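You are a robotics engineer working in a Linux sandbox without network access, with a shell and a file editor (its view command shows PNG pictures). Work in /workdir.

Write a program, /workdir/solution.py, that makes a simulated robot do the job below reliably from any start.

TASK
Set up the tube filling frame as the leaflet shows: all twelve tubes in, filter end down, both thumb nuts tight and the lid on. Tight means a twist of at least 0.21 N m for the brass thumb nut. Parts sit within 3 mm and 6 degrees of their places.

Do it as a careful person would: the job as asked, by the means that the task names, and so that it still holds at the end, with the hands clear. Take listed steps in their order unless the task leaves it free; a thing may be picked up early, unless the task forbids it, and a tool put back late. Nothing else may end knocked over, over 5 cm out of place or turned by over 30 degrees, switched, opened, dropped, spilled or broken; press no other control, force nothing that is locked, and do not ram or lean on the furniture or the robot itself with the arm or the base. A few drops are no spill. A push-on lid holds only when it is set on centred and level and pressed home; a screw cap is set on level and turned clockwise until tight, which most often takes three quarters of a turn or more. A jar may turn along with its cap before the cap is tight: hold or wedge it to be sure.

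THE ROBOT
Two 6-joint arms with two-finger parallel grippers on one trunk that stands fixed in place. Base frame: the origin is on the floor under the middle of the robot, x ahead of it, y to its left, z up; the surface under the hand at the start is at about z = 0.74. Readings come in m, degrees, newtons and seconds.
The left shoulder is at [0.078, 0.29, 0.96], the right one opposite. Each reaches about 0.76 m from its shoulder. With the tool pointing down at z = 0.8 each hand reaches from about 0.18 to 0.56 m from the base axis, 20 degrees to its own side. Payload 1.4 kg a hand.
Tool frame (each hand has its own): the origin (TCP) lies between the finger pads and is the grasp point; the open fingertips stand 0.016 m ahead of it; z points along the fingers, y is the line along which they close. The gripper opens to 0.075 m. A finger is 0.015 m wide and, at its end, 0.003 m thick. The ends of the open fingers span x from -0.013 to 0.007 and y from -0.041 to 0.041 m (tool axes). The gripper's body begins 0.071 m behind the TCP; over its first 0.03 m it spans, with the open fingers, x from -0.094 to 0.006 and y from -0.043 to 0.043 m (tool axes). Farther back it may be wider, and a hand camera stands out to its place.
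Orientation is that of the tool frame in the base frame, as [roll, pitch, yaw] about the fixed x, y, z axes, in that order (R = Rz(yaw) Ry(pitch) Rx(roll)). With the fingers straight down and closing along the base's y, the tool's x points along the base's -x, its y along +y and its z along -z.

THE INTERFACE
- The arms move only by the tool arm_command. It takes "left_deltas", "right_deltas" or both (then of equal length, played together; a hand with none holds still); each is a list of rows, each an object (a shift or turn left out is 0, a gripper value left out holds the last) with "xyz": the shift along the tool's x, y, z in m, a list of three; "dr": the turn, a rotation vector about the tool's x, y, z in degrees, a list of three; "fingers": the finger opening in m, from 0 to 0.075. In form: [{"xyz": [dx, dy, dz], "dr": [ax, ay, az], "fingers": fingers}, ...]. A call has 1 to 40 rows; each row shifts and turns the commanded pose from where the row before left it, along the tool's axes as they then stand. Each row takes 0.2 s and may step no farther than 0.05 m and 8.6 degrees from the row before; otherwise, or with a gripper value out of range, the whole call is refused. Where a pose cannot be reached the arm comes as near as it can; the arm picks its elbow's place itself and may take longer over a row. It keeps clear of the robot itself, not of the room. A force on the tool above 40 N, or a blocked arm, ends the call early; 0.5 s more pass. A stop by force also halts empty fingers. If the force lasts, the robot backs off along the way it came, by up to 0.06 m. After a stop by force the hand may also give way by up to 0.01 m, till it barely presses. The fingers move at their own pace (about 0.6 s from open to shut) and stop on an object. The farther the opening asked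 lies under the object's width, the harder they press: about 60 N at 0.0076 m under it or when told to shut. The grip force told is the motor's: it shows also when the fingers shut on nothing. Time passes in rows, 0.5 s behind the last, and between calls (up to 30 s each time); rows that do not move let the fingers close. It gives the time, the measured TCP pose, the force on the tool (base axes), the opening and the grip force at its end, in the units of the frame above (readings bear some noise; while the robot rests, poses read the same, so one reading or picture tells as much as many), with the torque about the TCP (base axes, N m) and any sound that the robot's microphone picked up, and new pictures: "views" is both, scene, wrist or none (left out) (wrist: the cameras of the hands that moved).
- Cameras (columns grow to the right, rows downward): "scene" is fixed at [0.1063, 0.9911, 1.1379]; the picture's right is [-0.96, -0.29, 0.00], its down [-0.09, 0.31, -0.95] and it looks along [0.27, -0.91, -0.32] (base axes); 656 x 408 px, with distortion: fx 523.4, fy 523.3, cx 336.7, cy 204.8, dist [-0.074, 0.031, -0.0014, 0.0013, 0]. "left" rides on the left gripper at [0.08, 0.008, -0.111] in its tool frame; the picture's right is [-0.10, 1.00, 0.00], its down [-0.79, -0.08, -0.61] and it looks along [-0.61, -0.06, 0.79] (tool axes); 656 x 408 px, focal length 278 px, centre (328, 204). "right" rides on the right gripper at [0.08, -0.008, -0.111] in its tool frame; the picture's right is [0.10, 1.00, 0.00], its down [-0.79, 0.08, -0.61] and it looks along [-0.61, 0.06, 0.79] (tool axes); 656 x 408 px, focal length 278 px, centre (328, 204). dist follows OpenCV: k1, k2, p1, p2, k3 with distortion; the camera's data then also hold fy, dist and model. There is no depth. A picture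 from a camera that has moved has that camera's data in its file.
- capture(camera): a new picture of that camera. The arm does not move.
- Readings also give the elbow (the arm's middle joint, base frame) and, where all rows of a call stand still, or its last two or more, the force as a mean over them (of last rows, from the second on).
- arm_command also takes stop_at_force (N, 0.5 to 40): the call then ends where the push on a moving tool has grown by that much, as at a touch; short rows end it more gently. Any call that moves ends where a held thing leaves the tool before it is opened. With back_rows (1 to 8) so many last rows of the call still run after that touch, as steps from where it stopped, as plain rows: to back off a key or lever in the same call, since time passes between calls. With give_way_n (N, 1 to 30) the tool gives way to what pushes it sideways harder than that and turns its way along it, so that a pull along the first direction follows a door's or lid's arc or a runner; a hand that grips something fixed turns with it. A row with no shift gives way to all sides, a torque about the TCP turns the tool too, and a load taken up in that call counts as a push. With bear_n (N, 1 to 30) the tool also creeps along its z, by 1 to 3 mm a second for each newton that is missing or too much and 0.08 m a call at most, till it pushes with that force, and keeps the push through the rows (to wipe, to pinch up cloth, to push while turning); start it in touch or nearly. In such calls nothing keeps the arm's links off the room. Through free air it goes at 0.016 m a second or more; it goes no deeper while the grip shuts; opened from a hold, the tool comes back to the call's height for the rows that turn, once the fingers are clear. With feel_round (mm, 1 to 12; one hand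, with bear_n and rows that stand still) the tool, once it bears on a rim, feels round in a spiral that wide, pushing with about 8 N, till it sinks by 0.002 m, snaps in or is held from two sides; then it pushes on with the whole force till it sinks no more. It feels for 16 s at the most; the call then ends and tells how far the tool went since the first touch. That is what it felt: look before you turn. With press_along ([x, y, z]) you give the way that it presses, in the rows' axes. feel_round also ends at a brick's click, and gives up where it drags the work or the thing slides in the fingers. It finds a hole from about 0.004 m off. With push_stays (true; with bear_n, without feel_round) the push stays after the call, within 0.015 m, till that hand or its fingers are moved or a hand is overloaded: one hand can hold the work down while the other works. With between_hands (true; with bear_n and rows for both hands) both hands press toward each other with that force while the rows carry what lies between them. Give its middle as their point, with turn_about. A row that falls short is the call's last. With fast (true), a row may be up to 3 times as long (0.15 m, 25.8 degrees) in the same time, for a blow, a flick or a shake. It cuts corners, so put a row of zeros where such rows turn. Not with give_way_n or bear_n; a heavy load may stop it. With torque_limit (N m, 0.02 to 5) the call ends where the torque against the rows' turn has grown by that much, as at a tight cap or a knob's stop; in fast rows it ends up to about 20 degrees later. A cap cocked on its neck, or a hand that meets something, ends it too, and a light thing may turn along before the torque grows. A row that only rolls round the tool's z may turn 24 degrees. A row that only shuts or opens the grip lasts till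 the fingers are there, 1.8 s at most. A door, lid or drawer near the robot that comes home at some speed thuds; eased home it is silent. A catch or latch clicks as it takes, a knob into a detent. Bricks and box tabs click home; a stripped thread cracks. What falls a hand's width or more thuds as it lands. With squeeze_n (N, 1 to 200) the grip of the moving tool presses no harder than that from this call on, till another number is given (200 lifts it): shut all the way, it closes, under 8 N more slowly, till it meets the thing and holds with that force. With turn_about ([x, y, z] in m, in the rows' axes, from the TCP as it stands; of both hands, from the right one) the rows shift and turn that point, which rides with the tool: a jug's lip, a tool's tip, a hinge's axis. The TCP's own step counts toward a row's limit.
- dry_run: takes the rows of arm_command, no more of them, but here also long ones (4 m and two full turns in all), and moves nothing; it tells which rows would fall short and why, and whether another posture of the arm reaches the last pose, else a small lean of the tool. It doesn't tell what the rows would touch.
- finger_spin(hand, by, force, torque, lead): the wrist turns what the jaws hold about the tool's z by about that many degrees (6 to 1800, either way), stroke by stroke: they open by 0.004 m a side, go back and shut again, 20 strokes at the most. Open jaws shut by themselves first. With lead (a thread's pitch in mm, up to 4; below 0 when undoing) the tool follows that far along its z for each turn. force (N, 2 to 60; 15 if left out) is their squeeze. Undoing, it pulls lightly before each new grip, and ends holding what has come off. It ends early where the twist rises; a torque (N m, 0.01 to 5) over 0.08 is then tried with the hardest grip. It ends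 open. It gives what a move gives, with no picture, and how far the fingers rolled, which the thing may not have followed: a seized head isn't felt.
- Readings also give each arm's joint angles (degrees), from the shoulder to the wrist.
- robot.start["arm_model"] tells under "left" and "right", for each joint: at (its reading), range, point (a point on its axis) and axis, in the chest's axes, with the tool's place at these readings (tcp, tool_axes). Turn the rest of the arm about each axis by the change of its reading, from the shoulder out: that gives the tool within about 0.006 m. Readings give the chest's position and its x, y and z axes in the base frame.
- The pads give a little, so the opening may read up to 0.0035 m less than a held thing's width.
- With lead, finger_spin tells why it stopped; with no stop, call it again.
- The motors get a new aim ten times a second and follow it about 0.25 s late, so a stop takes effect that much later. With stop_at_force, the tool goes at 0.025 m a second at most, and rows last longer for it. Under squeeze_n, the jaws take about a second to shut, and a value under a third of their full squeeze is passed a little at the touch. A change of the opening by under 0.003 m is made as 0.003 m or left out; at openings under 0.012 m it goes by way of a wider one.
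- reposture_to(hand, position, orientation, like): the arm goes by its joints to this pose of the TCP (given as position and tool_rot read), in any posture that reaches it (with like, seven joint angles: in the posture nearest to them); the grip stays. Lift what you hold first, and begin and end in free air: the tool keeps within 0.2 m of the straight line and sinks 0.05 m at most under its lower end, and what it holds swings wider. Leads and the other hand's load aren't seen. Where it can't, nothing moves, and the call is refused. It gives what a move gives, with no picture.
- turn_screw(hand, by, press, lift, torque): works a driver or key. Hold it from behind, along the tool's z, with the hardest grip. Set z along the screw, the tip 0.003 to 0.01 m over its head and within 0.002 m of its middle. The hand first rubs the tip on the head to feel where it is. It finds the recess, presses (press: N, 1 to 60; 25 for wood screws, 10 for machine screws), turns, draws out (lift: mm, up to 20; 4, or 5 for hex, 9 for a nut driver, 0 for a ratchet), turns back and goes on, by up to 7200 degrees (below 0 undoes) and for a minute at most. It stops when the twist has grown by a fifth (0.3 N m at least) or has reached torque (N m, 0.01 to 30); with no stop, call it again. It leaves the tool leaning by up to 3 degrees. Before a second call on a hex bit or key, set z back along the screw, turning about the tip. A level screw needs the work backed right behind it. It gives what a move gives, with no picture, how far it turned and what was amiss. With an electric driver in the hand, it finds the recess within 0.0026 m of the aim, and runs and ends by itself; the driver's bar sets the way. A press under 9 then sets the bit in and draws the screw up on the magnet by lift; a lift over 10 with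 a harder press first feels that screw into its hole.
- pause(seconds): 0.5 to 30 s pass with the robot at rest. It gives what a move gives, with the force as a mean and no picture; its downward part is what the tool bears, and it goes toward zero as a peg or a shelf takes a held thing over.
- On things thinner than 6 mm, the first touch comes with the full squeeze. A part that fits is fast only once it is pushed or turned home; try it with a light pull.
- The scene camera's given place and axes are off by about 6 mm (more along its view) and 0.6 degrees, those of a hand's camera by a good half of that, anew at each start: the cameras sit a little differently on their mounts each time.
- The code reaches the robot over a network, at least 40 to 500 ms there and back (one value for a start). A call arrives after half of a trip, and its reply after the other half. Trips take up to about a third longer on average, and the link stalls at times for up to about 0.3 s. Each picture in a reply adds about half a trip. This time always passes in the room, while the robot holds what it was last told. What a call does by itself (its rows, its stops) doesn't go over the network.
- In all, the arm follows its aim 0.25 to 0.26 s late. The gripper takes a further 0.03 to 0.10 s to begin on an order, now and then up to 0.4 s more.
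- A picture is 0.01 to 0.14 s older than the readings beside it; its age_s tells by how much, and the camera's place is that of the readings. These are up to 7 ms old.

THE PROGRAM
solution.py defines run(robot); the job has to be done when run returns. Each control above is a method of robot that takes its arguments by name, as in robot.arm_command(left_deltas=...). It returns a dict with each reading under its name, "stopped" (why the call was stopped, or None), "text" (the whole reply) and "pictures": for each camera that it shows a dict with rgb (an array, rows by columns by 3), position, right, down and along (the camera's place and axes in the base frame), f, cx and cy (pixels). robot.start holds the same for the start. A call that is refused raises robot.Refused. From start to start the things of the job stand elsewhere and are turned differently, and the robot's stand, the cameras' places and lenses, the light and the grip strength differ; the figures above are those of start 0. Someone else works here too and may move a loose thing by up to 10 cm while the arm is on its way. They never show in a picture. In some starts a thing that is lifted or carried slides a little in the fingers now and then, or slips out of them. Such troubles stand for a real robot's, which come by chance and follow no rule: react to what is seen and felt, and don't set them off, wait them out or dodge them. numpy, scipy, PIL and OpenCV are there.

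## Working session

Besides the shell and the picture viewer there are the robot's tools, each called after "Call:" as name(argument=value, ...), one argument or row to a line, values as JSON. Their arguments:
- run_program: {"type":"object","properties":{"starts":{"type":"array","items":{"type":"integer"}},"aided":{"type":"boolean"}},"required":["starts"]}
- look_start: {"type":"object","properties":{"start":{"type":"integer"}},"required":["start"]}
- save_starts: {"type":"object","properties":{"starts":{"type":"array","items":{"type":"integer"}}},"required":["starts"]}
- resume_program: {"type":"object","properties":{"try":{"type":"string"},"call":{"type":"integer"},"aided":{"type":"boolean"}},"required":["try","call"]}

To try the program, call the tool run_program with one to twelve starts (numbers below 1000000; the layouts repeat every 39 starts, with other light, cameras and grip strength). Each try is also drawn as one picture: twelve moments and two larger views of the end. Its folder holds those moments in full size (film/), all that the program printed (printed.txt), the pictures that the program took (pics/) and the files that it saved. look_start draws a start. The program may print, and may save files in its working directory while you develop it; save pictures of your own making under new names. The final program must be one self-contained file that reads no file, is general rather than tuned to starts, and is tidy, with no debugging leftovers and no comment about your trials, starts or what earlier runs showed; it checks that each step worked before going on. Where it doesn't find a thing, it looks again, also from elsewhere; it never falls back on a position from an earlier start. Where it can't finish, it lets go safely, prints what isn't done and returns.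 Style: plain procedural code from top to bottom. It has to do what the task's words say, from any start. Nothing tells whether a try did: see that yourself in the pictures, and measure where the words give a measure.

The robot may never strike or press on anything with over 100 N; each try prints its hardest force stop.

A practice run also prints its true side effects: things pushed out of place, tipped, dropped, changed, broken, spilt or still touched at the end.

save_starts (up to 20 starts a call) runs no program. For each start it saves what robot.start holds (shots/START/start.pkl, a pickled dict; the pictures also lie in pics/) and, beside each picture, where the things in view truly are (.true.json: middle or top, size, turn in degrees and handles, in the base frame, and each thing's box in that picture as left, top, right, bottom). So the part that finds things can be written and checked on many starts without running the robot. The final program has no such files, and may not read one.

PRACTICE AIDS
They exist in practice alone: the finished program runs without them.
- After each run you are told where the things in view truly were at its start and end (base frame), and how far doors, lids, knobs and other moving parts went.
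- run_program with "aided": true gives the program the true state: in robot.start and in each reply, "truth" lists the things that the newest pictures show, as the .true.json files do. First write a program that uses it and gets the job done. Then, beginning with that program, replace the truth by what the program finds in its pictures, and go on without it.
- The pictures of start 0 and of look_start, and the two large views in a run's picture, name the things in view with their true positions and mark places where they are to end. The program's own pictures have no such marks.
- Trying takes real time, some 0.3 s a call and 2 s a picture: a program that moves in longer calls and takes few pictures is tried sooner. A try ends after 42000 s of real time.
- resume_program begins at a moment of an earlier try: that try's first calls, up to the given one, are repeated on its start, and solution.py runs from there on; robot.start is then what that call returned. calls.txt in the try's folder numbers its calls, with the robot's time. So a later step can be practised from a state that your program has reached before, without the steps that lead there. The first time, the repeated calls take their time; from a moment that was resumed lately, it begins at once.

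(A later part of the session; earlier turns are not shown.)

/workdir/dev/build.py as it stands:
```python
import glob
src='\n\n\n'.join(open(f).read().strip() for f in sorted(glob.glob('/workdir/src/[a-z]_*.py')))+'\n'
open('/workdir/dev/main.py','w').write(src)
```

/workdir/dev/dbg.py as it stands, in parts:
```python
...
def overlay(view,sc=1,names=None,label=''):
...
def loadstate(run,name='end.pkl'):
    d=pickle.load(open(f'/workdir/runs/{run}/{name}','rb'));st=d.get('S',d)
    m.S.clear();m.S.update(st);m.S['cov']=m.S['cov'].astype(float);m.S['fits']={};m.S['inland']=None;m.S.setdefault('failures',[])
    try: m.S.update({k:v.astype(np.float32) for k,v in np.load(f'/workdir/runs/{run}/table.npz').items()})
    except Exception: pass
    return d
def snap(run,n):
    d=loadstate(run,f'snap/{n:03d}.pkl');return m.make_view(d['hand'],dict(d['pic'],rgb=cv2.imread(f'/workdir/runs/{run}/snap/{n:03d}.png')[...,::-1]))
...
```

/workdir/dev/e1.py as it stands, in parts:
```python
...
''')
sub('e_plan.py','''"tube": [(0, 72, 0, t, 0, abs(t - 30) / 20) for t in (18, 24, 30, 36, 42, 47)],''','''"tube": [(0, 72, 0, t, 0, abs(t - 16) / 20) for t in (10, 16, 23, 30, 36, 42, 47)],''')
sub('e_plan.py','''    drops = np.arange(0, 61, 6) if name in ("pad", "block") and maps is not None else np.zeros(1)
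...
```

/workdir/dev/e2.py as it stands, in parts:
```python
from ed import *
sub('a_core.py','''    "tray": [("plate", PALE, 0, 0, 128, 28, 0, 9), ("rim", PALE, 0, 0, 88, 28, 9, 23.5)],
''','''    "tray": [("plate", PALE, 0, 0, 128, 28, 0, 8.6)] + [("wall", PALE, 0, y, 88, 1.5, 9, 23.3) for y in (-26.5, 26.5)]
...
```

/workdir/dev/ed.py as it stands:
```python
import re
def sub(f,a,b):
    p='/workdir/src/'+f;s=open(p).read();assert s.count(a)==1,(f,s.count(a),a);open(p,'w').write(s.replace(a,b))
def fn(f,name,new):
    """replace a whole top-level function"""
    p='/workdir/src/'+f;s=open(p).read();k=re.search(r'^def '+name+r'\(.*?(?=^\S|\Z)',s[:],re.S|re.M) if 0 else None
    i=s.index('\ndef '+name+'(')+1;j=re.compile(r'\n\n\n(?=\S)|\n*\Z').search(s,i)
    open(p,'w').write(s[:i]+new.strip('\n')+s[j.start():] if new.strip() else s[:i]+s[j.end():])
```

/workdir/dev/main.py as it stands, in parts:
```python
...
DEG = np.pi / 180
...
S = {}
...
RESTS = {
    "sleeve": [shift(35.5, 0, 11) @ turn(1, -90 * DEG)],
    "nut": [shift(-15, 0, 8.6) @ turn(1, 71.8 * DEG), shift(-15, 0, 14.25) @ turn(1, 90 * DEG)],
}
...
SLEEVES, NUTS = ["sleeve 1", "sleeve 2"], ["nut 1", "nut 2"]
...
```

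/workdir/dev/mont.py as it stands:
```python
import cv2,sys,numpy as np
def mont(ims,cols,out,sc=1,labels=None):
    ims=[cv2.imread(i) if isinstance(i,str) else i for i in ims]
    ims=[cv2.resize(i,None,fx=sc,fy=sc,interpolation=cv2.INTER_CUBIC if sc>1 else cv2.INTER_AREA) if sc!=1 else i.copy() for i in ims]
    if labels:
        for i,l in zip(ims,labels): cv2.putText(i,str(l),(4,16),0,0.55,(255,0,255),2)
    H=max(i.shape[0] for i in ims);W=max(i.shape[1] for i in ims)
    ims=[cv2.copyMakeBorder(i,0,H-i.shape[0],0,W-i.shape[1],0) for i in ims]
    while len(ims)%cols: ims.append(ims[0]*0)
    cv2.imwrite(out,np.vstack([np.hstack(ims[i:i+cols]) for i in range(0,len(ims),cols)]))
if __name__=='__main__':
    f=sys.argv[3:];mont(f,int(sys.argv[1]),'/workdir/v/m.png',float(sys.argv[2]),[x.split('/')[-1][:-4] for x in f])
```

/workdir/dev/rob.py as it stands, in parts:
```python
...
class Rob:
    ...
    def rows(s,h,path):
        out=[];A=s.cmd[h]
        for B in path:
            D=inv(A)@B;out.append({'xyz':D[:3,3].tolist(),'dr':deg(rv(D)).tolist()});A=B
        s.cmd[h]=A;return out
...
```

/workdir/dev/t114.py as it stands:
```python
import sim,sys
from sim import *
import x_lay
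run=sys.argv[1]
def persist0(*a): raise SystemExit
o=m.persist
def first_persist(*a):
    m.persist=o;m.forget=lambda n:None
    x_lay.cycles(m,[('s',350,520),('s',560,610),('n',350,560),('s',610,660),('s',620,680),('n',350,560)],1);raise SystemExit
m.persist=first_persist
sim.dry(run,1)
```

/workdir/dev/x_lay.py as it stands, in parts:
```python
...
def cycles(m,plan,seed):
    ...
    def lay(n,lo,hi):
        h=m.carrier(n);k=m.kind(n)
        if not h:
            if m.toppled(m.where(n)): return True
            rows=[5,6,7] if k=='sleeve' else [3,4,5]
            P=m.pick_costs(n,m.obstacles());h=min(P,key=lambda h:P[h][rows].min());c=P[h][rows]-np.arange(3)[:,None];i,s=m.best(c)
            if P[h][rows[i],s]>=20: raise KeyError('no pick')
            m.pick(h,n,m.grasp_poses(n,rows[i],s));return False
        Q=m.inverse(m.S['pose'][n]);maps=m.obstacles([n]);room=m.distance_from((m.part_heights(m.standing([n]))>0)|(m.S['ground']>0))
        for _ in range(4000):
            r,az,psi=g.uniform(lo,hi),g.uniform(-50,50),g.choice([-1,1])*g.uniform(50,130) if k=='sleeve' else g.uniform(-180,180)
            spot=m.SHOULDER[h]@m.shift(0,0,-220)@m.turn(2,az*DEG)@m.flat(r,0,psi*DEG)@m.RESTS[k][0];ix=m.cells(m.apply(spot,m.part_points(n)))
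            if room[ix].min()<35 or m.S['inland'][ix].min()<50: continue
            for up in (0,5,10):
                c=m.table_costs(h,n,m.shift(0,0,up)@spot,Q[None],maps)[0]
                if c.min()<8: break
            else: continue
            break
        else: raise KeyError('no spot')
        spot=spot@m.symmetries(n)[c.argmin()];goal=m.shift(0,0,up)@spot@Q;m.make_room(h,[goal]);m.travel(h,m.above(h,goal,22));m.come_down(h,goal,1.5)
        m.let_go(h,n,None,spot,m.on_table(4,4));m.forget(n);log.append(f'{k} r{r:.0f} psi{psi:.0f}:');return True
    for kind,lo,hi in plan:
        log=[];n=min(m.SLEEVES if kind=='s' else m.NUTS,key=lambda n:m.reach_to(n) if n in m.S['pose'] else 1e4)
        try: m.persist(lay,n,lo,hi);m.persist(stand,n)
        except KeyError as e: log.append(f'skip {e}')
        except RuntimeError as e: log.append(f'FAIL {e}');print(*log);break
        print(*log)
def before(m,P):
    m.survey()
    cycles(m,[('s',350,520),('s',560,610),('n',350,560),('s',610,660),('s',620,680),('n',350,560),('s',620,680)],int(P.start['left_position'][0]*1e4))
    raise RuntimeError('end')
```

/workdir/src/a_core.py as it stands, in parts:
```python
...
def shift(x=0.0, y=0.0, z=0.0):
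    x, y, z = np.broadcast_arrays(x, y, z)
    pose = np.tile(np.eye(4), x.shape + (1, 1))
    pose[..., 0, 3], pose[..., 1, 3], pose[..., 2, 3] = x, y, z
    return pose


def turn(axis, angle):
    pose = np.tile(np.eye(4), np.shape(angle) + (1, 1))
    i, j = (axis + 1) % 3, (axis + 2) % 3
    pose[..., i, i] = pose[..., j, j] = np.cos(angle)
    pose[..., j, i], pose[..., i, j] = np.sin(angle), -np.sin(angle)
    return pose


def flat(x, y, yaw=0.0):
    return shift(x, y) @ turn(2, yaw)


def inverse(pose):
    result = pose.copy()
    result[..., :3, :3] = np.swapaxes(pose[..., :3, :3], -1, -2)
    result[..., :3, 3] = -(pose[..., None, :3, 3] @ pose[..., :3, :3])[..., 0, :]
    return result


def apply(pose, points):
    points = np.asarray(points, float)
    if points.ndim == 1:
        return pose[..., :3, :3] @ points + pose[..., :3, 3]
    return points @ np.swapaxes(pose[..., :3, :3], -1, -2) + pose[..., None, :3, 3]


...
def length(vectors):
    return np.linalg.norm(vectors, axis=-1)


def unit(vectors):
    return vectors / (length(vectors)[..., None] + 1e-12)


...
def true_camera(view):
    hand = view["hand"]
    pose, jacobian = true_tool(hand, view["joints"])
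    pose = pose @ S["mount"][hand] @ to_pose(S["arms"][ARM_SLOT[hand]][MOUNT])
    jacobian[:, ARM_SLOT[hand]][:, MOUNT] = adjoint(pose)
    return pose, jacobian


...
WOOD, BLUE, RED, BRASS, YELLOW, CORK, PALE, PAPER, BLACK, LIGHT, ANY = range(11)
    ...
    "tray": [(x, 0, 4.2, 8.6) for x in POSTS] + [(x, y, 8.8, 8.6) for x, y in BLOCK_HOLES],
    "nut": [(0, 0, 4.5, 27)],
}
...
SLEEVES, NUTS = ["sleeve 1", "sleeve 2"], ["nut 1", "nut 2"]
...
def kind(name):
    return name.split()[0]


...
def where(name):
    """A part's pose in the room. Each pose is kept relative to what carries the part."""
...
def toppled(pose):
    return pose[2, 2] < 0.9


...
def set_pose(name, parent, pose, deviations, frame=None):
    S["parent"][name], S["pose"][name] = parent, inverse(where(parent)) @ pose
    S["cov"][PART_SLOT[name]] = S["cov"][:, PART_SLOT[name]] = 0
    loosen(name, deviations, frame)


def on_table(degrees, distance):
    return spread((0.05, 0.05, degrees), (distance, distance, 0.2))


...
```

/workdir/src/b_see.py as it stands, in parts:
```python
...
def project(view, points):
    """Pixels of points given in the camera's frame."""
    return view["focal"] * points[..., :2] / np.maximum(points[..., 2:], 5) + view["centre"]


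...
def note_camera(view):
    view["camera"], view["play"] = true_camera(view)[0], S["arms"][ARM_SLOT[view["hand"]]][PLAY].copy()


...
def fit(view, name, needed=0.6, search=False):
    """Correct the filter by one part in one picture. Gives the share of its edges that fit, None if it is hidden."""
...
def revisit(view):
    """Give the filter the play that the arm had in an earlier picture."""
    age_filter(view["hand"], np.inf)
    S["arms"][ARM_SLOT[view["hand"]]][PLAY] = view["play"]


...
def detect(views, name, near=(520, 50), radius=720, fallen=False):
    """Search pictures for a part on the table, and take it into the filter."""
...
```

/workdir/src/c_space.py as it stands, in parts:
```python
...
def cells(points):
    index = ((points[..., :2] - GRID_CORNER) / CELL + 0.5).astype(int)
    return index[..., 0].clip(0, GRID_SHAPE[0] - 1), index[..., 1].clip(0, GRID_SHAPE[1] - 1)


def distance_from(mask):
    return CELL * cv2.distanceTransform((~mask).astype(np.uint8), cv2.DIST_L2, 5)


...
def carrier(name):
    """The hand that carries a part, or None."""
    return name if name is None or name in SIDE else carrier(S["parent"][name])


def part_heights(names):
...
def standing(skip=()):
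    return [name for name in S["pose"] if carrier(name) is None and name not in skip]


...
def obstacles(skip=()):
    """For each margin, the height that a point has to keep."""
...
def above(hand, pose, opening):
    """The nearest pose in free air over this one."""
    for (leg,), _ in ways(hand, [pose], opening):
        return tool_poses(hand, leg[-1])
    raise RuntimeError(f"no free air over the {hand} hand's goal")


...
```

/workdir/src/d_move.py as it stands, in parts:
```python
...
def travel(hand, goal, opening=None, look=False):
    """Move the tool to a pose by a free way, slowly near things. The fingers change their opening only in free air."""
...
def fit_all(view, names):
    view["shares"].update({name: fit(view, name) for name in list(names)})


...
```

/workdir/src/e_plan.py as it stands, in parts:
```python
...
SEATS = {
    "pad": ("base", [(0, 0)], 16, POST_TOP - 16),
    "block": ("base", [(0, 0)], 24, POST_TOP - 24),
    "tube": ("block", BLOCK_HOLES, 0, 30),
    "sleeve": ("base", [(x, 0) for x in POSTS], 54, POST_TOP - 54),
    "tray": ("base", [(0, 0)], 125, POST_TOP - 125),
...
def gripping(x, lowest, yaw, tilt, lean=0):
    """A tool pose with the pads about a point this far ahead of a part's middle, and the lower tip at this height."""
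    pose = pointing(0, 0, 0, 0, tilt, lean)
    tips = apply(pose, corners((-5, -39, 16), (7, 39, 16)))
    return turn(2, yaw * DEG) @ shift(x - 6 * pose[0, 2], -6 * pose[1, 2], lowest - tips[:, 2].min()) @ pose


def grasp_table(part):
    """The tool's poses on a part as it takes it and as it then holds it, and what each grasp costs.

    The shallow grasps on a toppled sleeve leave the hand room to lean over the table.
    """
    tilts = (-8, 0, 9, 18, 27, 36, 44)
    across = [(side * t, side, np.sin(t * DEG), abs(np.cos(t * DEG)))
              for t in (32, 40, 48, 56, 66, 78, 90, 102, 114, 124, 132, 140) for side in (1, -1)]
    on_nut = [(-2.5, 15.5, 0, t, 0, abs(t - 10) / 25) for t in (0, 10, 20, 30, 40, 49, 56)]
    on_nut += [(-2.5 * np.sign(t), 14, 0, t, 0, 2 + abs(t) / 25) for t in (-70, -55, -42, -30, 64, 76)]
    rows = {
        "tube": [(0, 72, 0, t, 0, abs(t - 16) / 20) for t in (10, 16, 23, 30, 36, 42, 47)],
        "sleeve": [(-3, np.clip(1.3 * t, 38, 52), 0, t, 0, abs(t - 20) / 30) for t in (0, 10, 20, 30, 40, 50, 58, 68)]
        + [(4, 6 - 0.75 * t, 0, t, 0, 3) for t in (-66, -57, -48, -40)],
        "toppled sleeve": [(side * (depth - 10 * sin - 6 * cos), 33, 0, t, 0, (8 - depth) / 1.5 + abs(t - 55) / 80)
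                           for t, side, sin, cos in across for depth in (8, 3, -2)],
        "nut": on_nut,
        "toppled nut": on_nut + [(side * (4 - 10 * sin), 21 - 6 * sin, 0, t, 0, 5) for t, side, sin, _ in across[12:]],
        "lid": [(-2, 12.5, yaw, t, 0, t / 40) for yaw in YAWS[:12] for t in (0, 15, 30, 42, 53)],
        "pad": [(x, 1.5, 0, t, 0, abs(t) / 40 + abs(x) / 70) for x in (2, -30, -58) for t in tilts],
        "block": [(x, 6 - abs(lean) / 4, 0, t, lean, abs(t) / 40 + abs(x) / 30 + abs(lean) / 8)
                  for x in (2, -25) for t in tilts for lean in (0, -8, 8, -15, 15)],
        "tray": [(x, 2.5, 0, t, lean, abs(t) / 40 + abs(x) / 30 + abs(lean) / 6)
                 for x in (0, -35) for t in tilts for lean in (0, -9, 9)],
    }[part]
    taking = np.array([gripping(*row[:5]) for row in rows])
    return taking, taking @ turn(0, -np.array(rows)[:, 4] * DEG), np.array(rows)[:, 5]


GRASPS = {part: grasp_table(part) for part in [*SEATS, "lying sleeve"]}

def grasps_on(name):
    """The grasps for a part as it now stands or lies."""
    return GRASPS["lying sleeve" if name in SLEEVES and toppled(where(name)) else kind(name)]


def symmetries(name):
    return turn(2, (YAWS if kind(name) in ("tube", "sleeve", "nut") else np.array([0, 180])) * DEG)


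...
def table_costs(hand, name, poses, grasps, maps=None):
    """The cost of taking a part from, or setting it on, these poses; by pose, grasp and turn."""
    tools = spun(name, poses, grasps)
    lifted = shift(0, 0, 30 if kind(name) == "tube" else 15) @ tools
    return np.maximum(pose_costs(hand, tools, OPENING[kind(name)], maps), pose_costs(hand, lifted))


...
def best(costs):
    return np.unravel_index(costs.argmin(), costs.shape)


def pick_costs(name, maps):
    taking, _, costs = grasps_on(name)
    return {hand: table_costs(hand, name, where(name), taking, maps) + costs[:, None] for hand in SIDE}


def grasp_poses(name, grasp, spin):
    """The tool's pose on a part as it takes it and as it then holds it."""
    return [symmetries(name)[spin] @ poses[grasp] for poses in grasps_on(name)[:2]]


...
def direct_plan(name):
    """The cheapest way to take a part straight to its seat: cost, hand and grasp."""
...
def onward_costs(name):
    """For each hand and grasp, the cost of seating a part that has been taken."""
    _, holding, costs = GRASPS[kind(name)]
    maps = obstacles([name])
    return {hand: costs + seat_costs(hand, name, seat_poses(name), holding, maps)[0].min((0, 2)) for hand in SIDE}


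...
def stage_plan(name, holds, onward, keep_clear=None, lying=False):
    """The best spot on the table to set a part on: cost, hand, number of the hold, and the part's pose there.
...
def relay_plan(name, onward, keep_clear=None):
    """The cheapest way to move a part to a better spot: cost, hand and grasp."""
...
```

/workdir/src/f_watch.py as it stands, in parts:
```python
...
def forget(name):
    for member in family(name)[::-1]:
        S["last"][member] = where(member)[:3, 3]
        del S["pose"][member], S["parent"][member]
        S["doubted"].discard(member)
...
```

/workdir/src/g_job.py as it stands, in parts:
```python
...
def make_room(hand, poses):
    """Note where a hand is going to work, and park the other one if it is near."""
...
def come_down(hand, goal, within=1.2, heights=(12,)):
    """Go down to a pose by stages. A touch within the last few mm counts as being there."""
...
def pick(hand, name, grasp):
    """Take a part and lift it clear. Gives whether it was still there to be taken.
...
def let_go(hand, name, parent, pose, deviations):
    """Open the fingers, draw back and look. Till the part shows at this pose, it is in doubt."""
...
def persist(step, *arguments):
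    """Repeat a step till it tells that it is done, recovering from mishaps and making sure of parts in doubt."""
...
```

```bash
cd /workdir/dev; export PYTHONPATH=.:$PYTHONPATH; python3 - <<'E'
from ed import *
sub('e_plan.py','[*SEATS, "lying sleeve"]}','[*SEATS, "toppled sleeve", "toppled nut"]}')
sub('e_plan.py','''    return GRASPS["lying sleeve" if name in SLEEVES and toppled(where(name)) else kind(name)]''','''    return GRASPS["toppled " + kind(name) if kind(name) in RESTS and toppled(where(name)) else kind(name)]''')
import build
E
cat > t115.py <<'E'
from dbg import *
run='059_start1189';n='nut 1'
for ids in ((42,),(42,43),(40,41,42,43),(64,),(64,65)):
    vs=[]
    for i in ids:
        v=snap(run,i);m.S['random']=np.random.default_rng(0)
        if n in m.S['pose']: m.forget(n)
        m.fit_all(v,m.S['pose']);m.note_camera(v);vs.append(v)
    t=time.time();r=m.detect(vs,n,(431,-250),170,fallen=True)
    print(ids,round(r,2),r and (m.where(n)[:3,3],m.where(n)[:3,2]),round(time.time()-t,1))
m.S['failures']=[]
for k in range(3):
    t=time.time();c,h,g=m.direct_plan(n);print('direct',c)
    c,h,g=m.relay_plan(n,m.onward_costs(n));print(' relay',c,h,time.time()-t)
    if not h: break
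    T=m.where(n)@g[0];print('  tool z',T[:3,2],'y',T[:3,1],'rel tilt',np.degrees(np.arccos(-g[0][2,2])),'tcp',T[:3,3])
    r=m.stage_plan(n,{h:(g[1][None],np.zeros(1))},m.onward_costs(n));print(r[0],r[3][:3,3],r[3][:3,2]);m.set_pose(n,None,r[3],m.on_table(1,1))
maps=m.obstacles([n])
for nn in list(m.S['pose']):
    if nn!=n and m.S['parent'][nn] is None: m.S['pose'][nn]=m.flat(300,700)
m.S['ground'][:]=0;maps=m.obstacles([n]);G=m.GRASPS['toppled nut'][0]
for k in range(3):
  for r in (230,300,400,500,570,600,630,660,690,720):
    print(k,r,''.join('#' if m.table_costs('right',n,m.flat(60+r,-300,p*m.DEG)@m.RESTS['nut'][k],G,maps).min()<20 else '.' for p in range(0,360,15 if k<2 else 180)))
E
python3 t115.py
```

```text
(42,) 0 0 0.7
(42, 43) 0.62 (array([ 472.26, -311.84,   27.  ]), array([ 0.,  0., -1.])) 1.0
(40, 41, 42, 43) 0.64 (array([ 472.27, -311.85,   27.  ]), array([ 0.,  0., -1.])) 1.2
(64,) 0 0 0.7
(64, 65) 0.64 (array([ 472.61, -311.52,   26.98]), array([-0.,  0., -1.])) 1.4
direct 26.25996037049066
 relay inf None 7.814407110214233
0 230 ########################
0 300 ########################
0 400 ########################
0 500 ########################
0 570 ########################
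0 600 ######.#.#########.#####
0 630 #####....#######.....###
0 660 ###.......#####.......##
0 690 ............#...........
0 720 ........................
1 230 ########################
1 300 ########################
1 400 ########################
1 500 ########################
1 570 ########################
1 600 ######..#########..#####
1 630 #####...#########...####
1 660 ####......#####......###
1 690 ##.....................#
1 720 ........................
2 230 ##
2 300 ##
2 400 ##
2 500 ##
2 570 ##
2 600 ##
2 630 ##
2 660 ##
2 690 ..
2 720 ..
```

```bash
cd /workdir/dev; export PYTHONPATH=.:$PYTHONPATH; sed -n '/^def edge_table/,/^def sample/p' ../src/b_see.py; cat > t116.py <<'E'
from dbg import *
run='059_start1189';n='nut 1';vs=[]
for i in (42,64,65):
    v=snap(run,i);m.S['random']=np.random.default_rng(0)
    if n in m.S['pose']: m.forget(n)
    m.fit_all(v,m.S['pose']);m.note_camera(v);vs.append(v)
r=m.detect(vs[1:],n,(431,-250),170,fallen=True);ims=[]
for v in vs[1:]:
    m.revisit(v);print(m.fit(v,n));im=overlay(v,6,[n]);u=(m.project(v,m.apply(m.inverse(m.true_camera(v)[0])@m.where(n),np.array([[0,0,13.]])))[0]*6).astype(int);ims.append(im[max(u[1]-250,0):max(u[1]-250,0)+500,u[0]-250:u[0]+250])
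mont(ims,2,'/workdir/v/m.png')
maps=m.obstacles([n]);G=m.GRASPS['toppled nut'][0];P=m.pick_costs(n,m.obstacles())['right'].min(1)
for i,g in enumerate(G):
    T=m.flat(500,-300,np.arange(12)*30*m.DEG)@m.RESTS['nut'][0]
    if i>12: print(i,round(np.degrees(np.arctan2(g[0,2],-g[2,2]))),round(P[i],1),m.table_costs('right',n,T,g[None],maps).min().round(1))
E
python3 t116.py
```

```text
def edge_table(part):
    """Rows of point, tangent, the two faces' normals, outward direction, colour, solid, edge number and spacing."""
    rows, up, number = [], np.array([0.0, 0, 1]), itertools.count()

    def add(points, tangent, first, second, outward, colour, solid):
        columns = [np.broadcast_to(v, points.shape) for v in (points, tangent, first, second, outward)]
        tail = (colour, solid, next(number), length(points[1] - points[0]))
        rows.append(np.c_[np.hstack(columns), np.tile(tail, (len(points), 1))])

    def circle(count):
        angles = np.arange(count) * 2 * np.pi / count
        return np.c_[np.cos(angles), np.sin(angles), np.zeros(count)]

    for solid, (form, colour, x, y, half_x, half_y, bottom, top) in enumerate(SOLIDS[part]):
        centre, half = np.array([x, y, (bottom + top) / 2]), np.array([half_x, half_y, (top - bottom) / 2])
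        if form == "rod":
            rim = circle(28 if half_x > 6 else 16)
            for end in (up, -up):
                add(centre + (rim + end) * half, np.cross(up, rim), end, rim, end + rim, colour, solid)
            continue
        for axis, a, b in itertools.product(range(3), (-1, 1), (-1, 1)):
            along, first, second = np.eye(3)[axis], a * np.eye(3)[(axis + 1) % 3], b * np.eye(3)[(axis + 2) % 3]
            count = int(half[axis] / 2.8)
            outer = form != "wall" or (first + second)[:2] @ (x, y) > 0
            if count > 1 and outer and (form == "box" or (first + second)[2] > 0):
                steps = (np.arange(count)[:, None] + 0.5) * 2 / count - 1
                faces = (first, second, first + second) if form == "box" else (up, 0, first + second - up)
                add(centre + (first + second + steps * along) * half, along, *faces, colour, solid)
    for x, y, radius, z in HOLES.get(part, ()):
        rim = circle(16)
        add((x, y, z) + radius * rim, np.cross(up, rim), up, 0, -rim, ANY if radius > 6 else LIGHT, 0)
    return np.vstack(rows)


def face_table(part):
    """Ten planes round each solid, a little wider than it is."""
    angles = np.arange(8) * np.pi / 4
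    normals = np.r_[np.c_[np.cos(angles), np.sin(angles), np.zeros(8)], [(0, 0, 1), (0, 0, -1)]]
    offsets = []
    for form, _, x, y, half_x, half_y, bottom, top in SOLIDS[part]:
        width = np.full(8, half_x) if form == "rod" else abs(normals[:8, :2]) @ (half_x, half_y)
        offsets.append(np.r_[width + 1.2 + normals[:8, :2] @ (x, y), top, -bottom])
    return normals, np.array(offsets)


EDGES = {part: edge_table(part) for part in SOLIDS}
FACES = {part: face_table(part) for part in SOLIDS}


def occluders(camera):
    """The faces of all solids in the camera's frame, and whose they are."""
    normals, offsets, owners = [np.zeros((0, 10, 3))], [np.zeros((0, 10))], []
    for name in S["pose"]:
        pose = inverse(camera) @ where(name)
        turned, distances = FACES[kind(name)][0] @ pose[:3, :3].T, FACES[kind(name)][1]
        normals.append(np.broadcast_to(turned, distances.shape + (3,)))
        offsets.append(distances + turned @ pose[:3, 3])
        owners += [10 * PARTS.index(name) + solid for solid in range(len(distances))]
    return np.concatenate(normals), np.concatenate(offsets), np.array(owners, int)


def hidden(blockers, points, owners):
    normals, offsets, others = blockers
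    slopes = normals @ points.T
    crossings = offsets[..., None] / np.where(abs(slopes) < 1e-9, 1e-9, slopes)
    enter = np.where(slopes < 0, crossings, 0).max(1)
    leave = np.where(slopes > 0, crossings, np.inf).min(1)
    return ((enter < leave) & (enter < 1 - 1.5 / length(points)) & (others[:, None] != owners)).any(0)


def edge_rows(name, eye):
    """The rows of the edge table that show from a point, and the flanks of round solids; for a hand, its fingers."""
    if name in SIDE:
        zs = np.arange(10.0, -50, -1.5)
        ys = S["opening"][name] / 2 + np.interp(-zs, -FINGER[:, 0], FINGER[:, 3])
        return np.array([(8, side * y, z, 0, side * rise, -1.5, *[0, side, 0] * 3, BLACK, 0, side * (9 - z // 20), 1.5)
                         for y, z, rise in zip(ys, zs, np.gradient(ys)) for side in (-1, 1)])
    table = EDGES[kind(name)].copy()
    if name == "pad" and S["parent"][name] in SIDE:
        table[:, 1] *= S["opening"][S["parent"][name]] / 56
    if S["parent"][name] is not None:
        table[table[:, 15] == PALE, 15] = PAPER
    if name == "tray":
        table = table[(table[:, 15] != ANY) | (length(eye - table[:, :3]) < 200)]
    facing = (unit(eye - table[:, :3])[:, None] * table[:, 6:12].reshape(-1, 2, 3)).sum(2)
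    mirroring = (table[:, 15] == BLUE) & (facing.max(1) < 0.3)
    rows = [table[((facing > 0.08).sum(1) == 1) & ~mirroring]]
    for solid, (form, colour, x, y, radius, _, bottom, top) in enumerate(SOLIDS[kind(name)]):
        offset = eye[:2] - (x, y)
        if form == "rod" and length(offset) > radius + 25:
            zs = np.arange(bottom + 3, top - 1, 4)
            for side in (-1, 1):
                angle = np.arctan2(offset[1], offset[0]) + side * np.arccos(radius / length(offset))
                out = (np.cos(angle), np.sin(angle), 0)
                row = np.tile((x + radius * out[0], y + radius * out[1], 0, 0, 0, 1, *out * 3, colour, solid,
                               40 + 2 * solid + (side > 0), 0), (len(zs), 1))
                row[:, 2], row[:, 18] = zs, 4 * np.cos(np.arctan2(eye[2] - zs, length(offset)))
                rows.append(row)
    return np.vstack(rows)


def outline(view, name, pose, blockers):
    """The visible edge points of a part whose pose is given in the camera's frame."""
    eye = inverse(pose)[:3, 3]
    table = edge_rows(name, eye)
    points = apply(pose, table[:, :3])
    if name not in SIDE:
        seen = (points[:, 2] > 45) & ~view["mask"][pixel_index(view, project(view, points))]
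        seen[seen] = ~hidden(blockers, points[seen], 10 * PARTS.index(name) + table[seen, 16])
        table, points = table[seen], points[seen]
    planes = np.cross(table[:, 3:6], table[:, :3] - eye)
    planes *= np.sign((planes * table[:, 12:15]).sum(1))[:, None]
    normals = planes @ pose[:2, :3].T
    scale = view["focal"] / points[:, 2]
    slopes = planes * (scale / (length(normals) + 1e-9))[:, None]
    return dict(local=table[:, :3], points=points, pixels=project(view, points), normals=unit(normals), scale=scale,
                slopes=np.c_[np.cross(table[:, :3], slopes), slopes], colour=table[:, 15].astype(int),
                edge=table[:, 17].astype(int), weight=np.minimum(1, table[:, 18] * scale / 3))


def sample(image, pixels):
0.6896551724137931
0.6662008915402939
13 90 37.8 0.2
14 -90 26.6 0.2
15 102 25.9 0.2
16 -102 26.3 0.4
17 114 27.3 0.2
18 -114 27.1 0.5
19 124 27.3 0.2
20 -124 26.4 0.6
21 132 27.3 0.3
22 -132 6.0 21.6
23 140 27.3 0.3
24 -140 6.0 22.2
```

View /workdir/v/m.png

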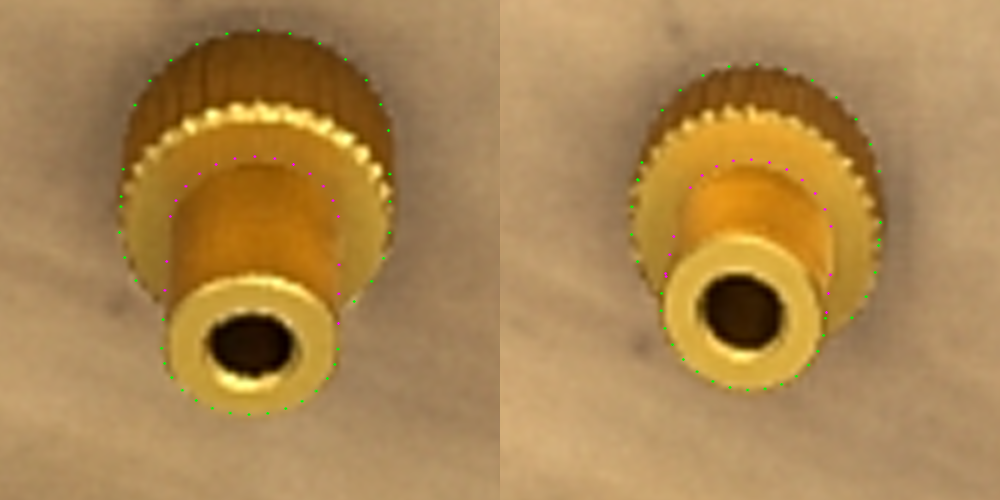

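```bash
cd /workdir/dev; export PYTHONPATH=.:$PYTHONPATH; sed -n 4,11p ../src/b_see.py; cat > t117.py <<'E'
from dbg import *
loadstate('059_start1189','end.pkl');n='nut 1';DEG=m.DEG
for nn in list(m.S['pose']):
    if m.S['parent'][nn] is None: m.S['pose'][nn]=m.flat(300,700)
m.S['ground'][:]=0;maps=m.obstacles([n])
ts=np.r_[np.arange(120,156,2),-np.arange(120,156,2)]
print(ts)
for d in (4,2):
  G=np.array([m.gripping(np.sign(t)*(d-10*abs(np.sin(t*DEG))),21-6*abs(np.sin(t*DEG)),0,t) for t in ts])
  f=lambda P:''.join('#' if c<20 else '.' for c in m.table_costs('right',n,P,G,maps).min((0,2)))
  print(d,'pick ',f(m.flat(np.array([480.]),-300)@m.RESTS['nut'][2]))
  for up in (0,3,6): print(d,'lay',up,f(m.flat(480,-300,np.arange(12)*30*DEG)@m.shift(0,0,up)@m.RESTS['nut'][0]))
E
python3 t117.py
```

```text
FINGER = np.array([(16, 7, -5, 1.4), (-12, 8, -32, 5.9), (-20, 8, -40, 8.7), (-38, 8, -60, 16.2), (-52, 8, -94, 21.9),
                   (-64, 8, -94, 25)])
# opposite corners of the left hand's body, its motor, the wrist, the camera's stalk and the camera
HAND_BOXES = (((-96, -45, -85), (6, 45, -62)), ((-94, -22, -107), (-73, 22, -85)), ((-73, -29, -150), (-15, 29, -85)),
              ((-15, -12, -130), (76, 18, -114)), ((76, -6, -132), (100, 22, -108)))
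# link, centre and radius of balls that cover the arm up to the wrist
ARM_BALLS = ([(1, (0, 0, z), 50) for z in (90, 180, 264)] + [(2, (-60, 0, z), 42) for z in (20, 75, 130, 185)]
             + [(3, (0, 0, 0), 42), (3, (0, 0, 74), 38), (3, (-40, 0, 74), 36), (3, (-70, 0, 74), 36)])
[ 120  122  124  126  128  130  132  134  136  138  140  142  144  146  148  150  152  154 -120 -122 -124 -126 -128 -130 -132 -134 -136 -138 -140 -142 -144 -146 -148
 -150 -152 -154]
4 pick  ............######.....#############
4 lay 0 ############......#####.............
4 lay 3 #############.....######............
4 lay 6 #############.....######............
2 pick  ............######.....#############
2 lay 0 ############......#####.............
2 lay 3 #############.....######............
2 lay 6 #############.....#######...........
```

```bash
cd /workdir/dev; export PYTHONPATH=.:$PYTHONPATH; sed -i 's/np.arange(120,156,2)/np.arange(124,148,1)/g; s/for d in (4,2):/for d,z in ((2,19),(1,19),(2,18),(1,18)):/; s/,21-6\*abs/,z-6*abs/; s/for up in (0,3,6)/for up in (0,)/' t117.py; python3 t117.py
```

```text
[ 124  125  126  127  128  129  130  131  132  133  134  135  136  137  138  139  140  141  142  143  144  145  146  147 -124 -125 -126 -127 -128 -129 -130 -131 -132
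 -133 -134 -135 -136 -137 -138 -139 -140 -141 -142 -143 -144 -145 -146 -147]
2 pick  ...................#####....####################
2 lay 0 ####################....######..................
1 pick  ...................#####....####################
1 lay 0 #####################...#######.................
2 pick  ...................#####....####################
2 lay 0 ####################....######..................
1 pick  ...................#####....####################
1 lay 0 #####################...#######.................
```

```bash
cd /workdir/dev; export PYTHONPATH=.:$PYTHONPATH; python3 - <<'E'
from ed import *
sub('e_plan.py','(32, 40, 48, 56, 66, 78, 90, 102, 114, 124, 132, 140)','(32, 40, 48, 56, 66, 78, 90, 103, 116, 128.5, 135, 143)')
sub('e_plan.py','(side * (4 - 10 * sin), 21 - 6 * sin,','(side * (2 - 10 * sin), 19 - 6 * sin,')
sub('a_core.py','"nut": [(0, 0, 4.5, 27)],','"nut": [(0, 0, 4.5, z) for z in (0, 27)],')
sub('b_see.py','np.cross(up, rim), up, 0, -rim, ANY if radius > 6','np.cross(up, rim), up if z else -up, 0, -rim, ANY if radius > 6')
sub('b_see.py','''    facing = (unit(eye - table[:, :3])[:, None]''','''    if name in NUTS:
        # where the neck meets the head, it is brass on brass
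        table = table[(table[:, 16] == 0) | (table[:, 2] < 8)]
    facing = (unit(eye - table[:, :3])[:, None]''')
import build
E
python3 t115.py | head -18
```

```text
(42,) 0.78 (array([ 472.83, -311.39,   26.98]), array([ 0., -0., -1.])) 0.7
(42, 43) 0.8 (array([ 471.97, -311.59,   26.99]), array([ 0., -0., -1.])) 1.0
(40, 41, 42, 43) 0.79 (array([ 471.99, -311.63,   26.99]), array([ 0., -0., -1.])) 1.2
(64,) 0.87 (array([ 472.73, -311.3 ,   26.99]), array([ 0.,  0., -1.])) 0.1
(64, 65) 0.84 (array([ 472.33, -311.53,   26.97]), array([ 0.,  0., -1.])) 1.4
direct 28.05396342233886
 relay 8.002438543704539 right 7.597405672073364
  tool z [ 0.78 -0.06 -0.62] y [0.07 1.   0.  ] rel tilt 128.5 tcp [ 461.84 -310.74   18.71]
2.103639802429848 [ 488.   -255.     14.25] [0. 1. 0.]
direct 3.2385999954283693
 relay 3.4201370953131303 right 0.5121967792510986
  tool z [ 0.   -0.56 -0.83] y [-1.  0. -0.] rel tilt 56.000000000000014 tcp [ 488.   -224.75   21.72]
0.20147293708084116 [ 488. -192.    0.] [0. 0. 1.]
direct 1.0879495294387034
 relay 1.0643789478254895 right 0.4976687431335449
  tool z [ 0.17  0.04 -0.98] y [-0.26  0.97  0.  ] rel tilt 10.000000000000012 tcp [ 484.58 -192.92   32.47]
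0.029186919547028973 [ 488. -192.    0.] [0. 0. 1.]
0 230 ########################
```

```bash
cd /workdir/dev; export PYTHONPATH=.:$PYTHONPATH; python3 - <<'E'
s=open('x_lay.py').read()
s=s.replace("    for kind,lo,hi in plan:\n","""    def flip(n):
        h=m.carrier(n)
        if not h:
            if m.where(n)[2,2]<-.9: return True
            G=m.grasps_on(n)[0];rows=[i for i,x in enumerate(G) if round(np.degrees(np.arctan2(x[0,2],-x[2,2])),1) in (-128.5,-135,143)]
            P=m.pick_costs(n,m.obstacles());h=min(P,key=lambda h:P[h][rows].min());i,s=m.best(P[h][rows])
            if P[h][rows[i],s]>=20: raise KeyError('no flip pick')
            m.pick(h,n,m.grasp_poses(n,rows[i],s));return False
        Q=m.inverse(m.S['pose'][n]);maps=m.obstacles([n]);room=m.distance_from((m.part_heights(m.standing([n]))>0)|(m.S['ground']>0))
        for _ in range(2000):
            spot=m.SHOULDER[h]@m.shift(0,0,-220)@m.turn(2,g.uniform(-50,50)*DEG)@m.flat(g.uniform(330,620),0)@m.RESTS['nut'][2];ix=m.cells(spot[None,:3,3])
            if room[ix].min()<50 or m.S['inland'][ix].min()<50: continue
            c=m.table_costs(h,n,m.shift(0,0,5)@spot,Q[None],maps)[0]
            if c.min()<8: break
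        else: raise KeyError('no spot')
        spot=spot@m.symmetries(n)[c.argmin()];goal=m.shift(0,0,3)@spot@Q;m.make_room(h,[goal]);m.travel(h,m.above(h,goal,22));m.come_down(h,goal,1.5)
        m.let_go(h,n,None,spot,m.on_table(4,4));m.forget(n);log.append(f'flipped r{m.length((spot-m.SHOULDER[h])[:2,3]):.0f}:');return True
    for kind,lo,hi in plan:
""")
s=s.replace("try: m.persist(lay,n,lo,hi);m.persist(stand,n)","try: m.persist(lay,n,lo,hi);kind=='u' and m.persist(flip,n);m.persist(stand,n)")
s=s.replace("[('s',350,520),('s',560,610),('n',350,560),('s',610,660),('s',620,680),('n',350,560),('s',620,680)]","[('u',350,480),('n',560,640),('u',350,480),('s',580,630),('u',350,480),('s',580,630)]")
open('x_lay.py','w').write(s)
E
sed -i "s/\[('s',350,520).*\],1)/[('u',350,480),('n',560,640),('u',350,480)],1)/" t114.py; python3 t114.py 058_start1150 & python3 t114.py 058_start1152 ; wait
```

```text
nut r450 psi-126: skip 'no flip pick'
nut r599 psi121: r:t56/l0/c6 (-0deg,3.3) up
skip 'no flip pick'
nut r417 psi-128: skip 'no flip pick'
nut r614 psi-121: bring bring bring bring bring bring bring bring bring FAIL the nut is out of reach
```

```bash
cd /workdir/dev; export PYTHONPATH=.:$PYTHONPATH; cat > t118.py <<'E'
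from dbg import *
loadstate('059_start1189','end.pkl');n='nut 1';DEG=m.DEG
for nn in list(m.S['pose']):
    if m.S['parent'][nn] is None: m.S['pose'][nn]=m.flat(300,700)
m.S['ground'][:]=0;maps=m.obstacles([n])
ts=[s*t for t in (32, 40, 48, 56, 66, 78, 90, 103, 116, 128.5, 135, 143) for s in (1,-1)]
for ds in ((2,),(2,-2),(2,-4)):
  G=np.array([m.gripping(np.sign(t)*(d-10*abs(np.sin(t*DEG))),19-6*abs(np.sin(t*DEG)),0,t) for t in ts for d in ds]+list(m.GRASPS['nut'][0]))
  for r in (570,600,630,660,690):
    print(ds,r,*[''.join('#' if m.table_costs('right',n,m.flat(60+r,-300,p*m.DEG)@m.RESTS['nut'][k],G,maps).min()<20 else '.' for p in range(0,181,15)) for k in (0,1)])
E
python3 t118.py
```

```text
(2,) 570 ############# #############
(2,) 600 ######.###### #############
(2,) 630 #####...##### #####..######
(2,) 660 ####.....#### ####....#.###
(2,) 690 ##.........## .............
(2, -2) 570 ############# #############
(2, -2) 600 ############# #############
(2, -2) 630 ############# #############
(2, -2) 660 ######.###### ######..#####
(2, -2) 690 ###.#.....### .............
(2, -4) 570 ############# #############
(2, -4) 600 ############# #############
(2, -4) 630 ############# #############
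(2, -4) 660 ############# #############
(2, -4) 690 #####...##### ..###..####..
```

```bash
cd /workdir/dev; export PYTHONPATH=.:$PYTHONPATH; python3 - <<'E'
from ed import *
sub('e_plan.py','''        "toppled nut": on_nut + [(side * (2 - 10 * sin), 19 - 6 * sin, 0, t, 0, 5) for t, side, sin, _ in across[12:]],
''','''        "toppled nut": on_nut + [(side * (depth - 10 * sin), 19 - 6 * sin, 0, t, 0, 6 - depth / 2)
                                 for t, side, sin, _ in across for depth in (2, -2)],
''')
sub('e_plan.py','The shallow grasps on a toppled sleeve leave','The shallow grasps on a toppled part leave')
import build
s=open('x_lay.py').read()
s=s.replace("else g.uniform(-180,180)","else g.uniform(-30,30) if hi==480 else g.choice([-1,1])*g.uniform(50,130)")
open('x_lay.py','w').write(s)
E
python3 t114.py 058_start1150 & python3 t114.py 058_start1152 ; wait
```

```text
skip 'no spot'
nut r566 psi112: r:t56/l0/c5 (-0deg,3.3) up
skip 'no spot'
skip 'no spot'
nut r583 psi-117: l:t56/l0/c6 (-0deg,3.3) up
skip 'no spot'
```

```bash
cd /workdir/dev; export PYTHONPATH=.:$PYTHONPATH; sed -i 's/g.uniform(-30,30) if hi==480/g.choice([-1,1])*g.uniform(80,100) if hi==480/; s/(.u.,350,480)/("u",300,480)/g' x_lay.py t114.py; sed -i 's/r,az,psi=g.uniform(lo,hi)/r,az,psi=g.uniform(lo,400 if hi==480 else hi)/' x_lay.py; python3 t114.py 058_start1150 & python3 t114.py 058_start1152 ; wait
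```

```text
nut r362 psi-82: skip 'no flip pick'
nut r573 psi-124: r:t56/l0/c5 (-0deg,3.3) up
skip 'no flip pick'
nut r364 psi-99: flipped r389: r:t128/l0/c8 (0deg,2.5) lay r:t56/l0/c4 (0deg,3.3) up
nut r575 psi117: r:t56/l0/c4 (-0deg,3.3) up
nut r376 psi88: skip 'no flip pick'
```

```bash
cd /workdir/dev; export PYTHONPATH=.:$PYTHONPATH; python3 - <<'E'
s=open('x_lay.py').read()
s=s.replace("if round(np.degrees(np.arctan2(x[0,2],-x[2,2])),1) in (-128.5,-135,143)]","if -140<np.degrees(np.arctan2(x[0,2],-x[2,2]))<-100]")
s=s.replace("@m.RESTS['nut'][2];ix=","@m.shift(0,0,5)@m.turn(1,g.uniform(-28,28)*DEG)@m.RESTS['nut'][2];ix=")
s=s.replace("c=m.table_costs(h,n,m.shift(0,0,5)@spot,Q[None],maps)[0]\n            if c.min()<8: break\n        else: raise KeyError('no spot')\n        spot=spot@m.symmetries(n)[c.argmin()];goal=m.shift(0,0,3)@spot@Q","c=m.table_costs(h,n,m.shift(0,0,3)@spot,Q[None],maps)[0]\n            if c.min()<8: break\n        else: raise KeyError('no spot')\n        spot=spot@m.symmetries(n)[c.argmin()];goal=m.shift(0,0,2)@spot@Q;spot=m.flat(*spot[:2,3])@m.RESTS['nut'][2]")
open('x_lay.py','w').write(s)
E
python3 t114.py 058_start1150 & python3 t114.py 058_start1152 ; wait
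```

```text
nut r364 psi-99: skip 'no flip pick'
nut r563 psi113: l:t42/l0/c6 (0deg,2.7) up
nut r337 psi93: flipped r608: l:t128/l0/c9 (0deg,2.5) lay l:t42/l0/c6 (-0deg,2.7) up
nut r362 psi-82: flipped r421: l:t128/l0/c9 (0deg,2.5) lay l:t42/l0/c6 (0deg,2.7) up
nut r575 psi-125: r:t56/l0/c5 (-0deg,3.3) up
nut r327 psi-94: skip 'no flip pick'
```

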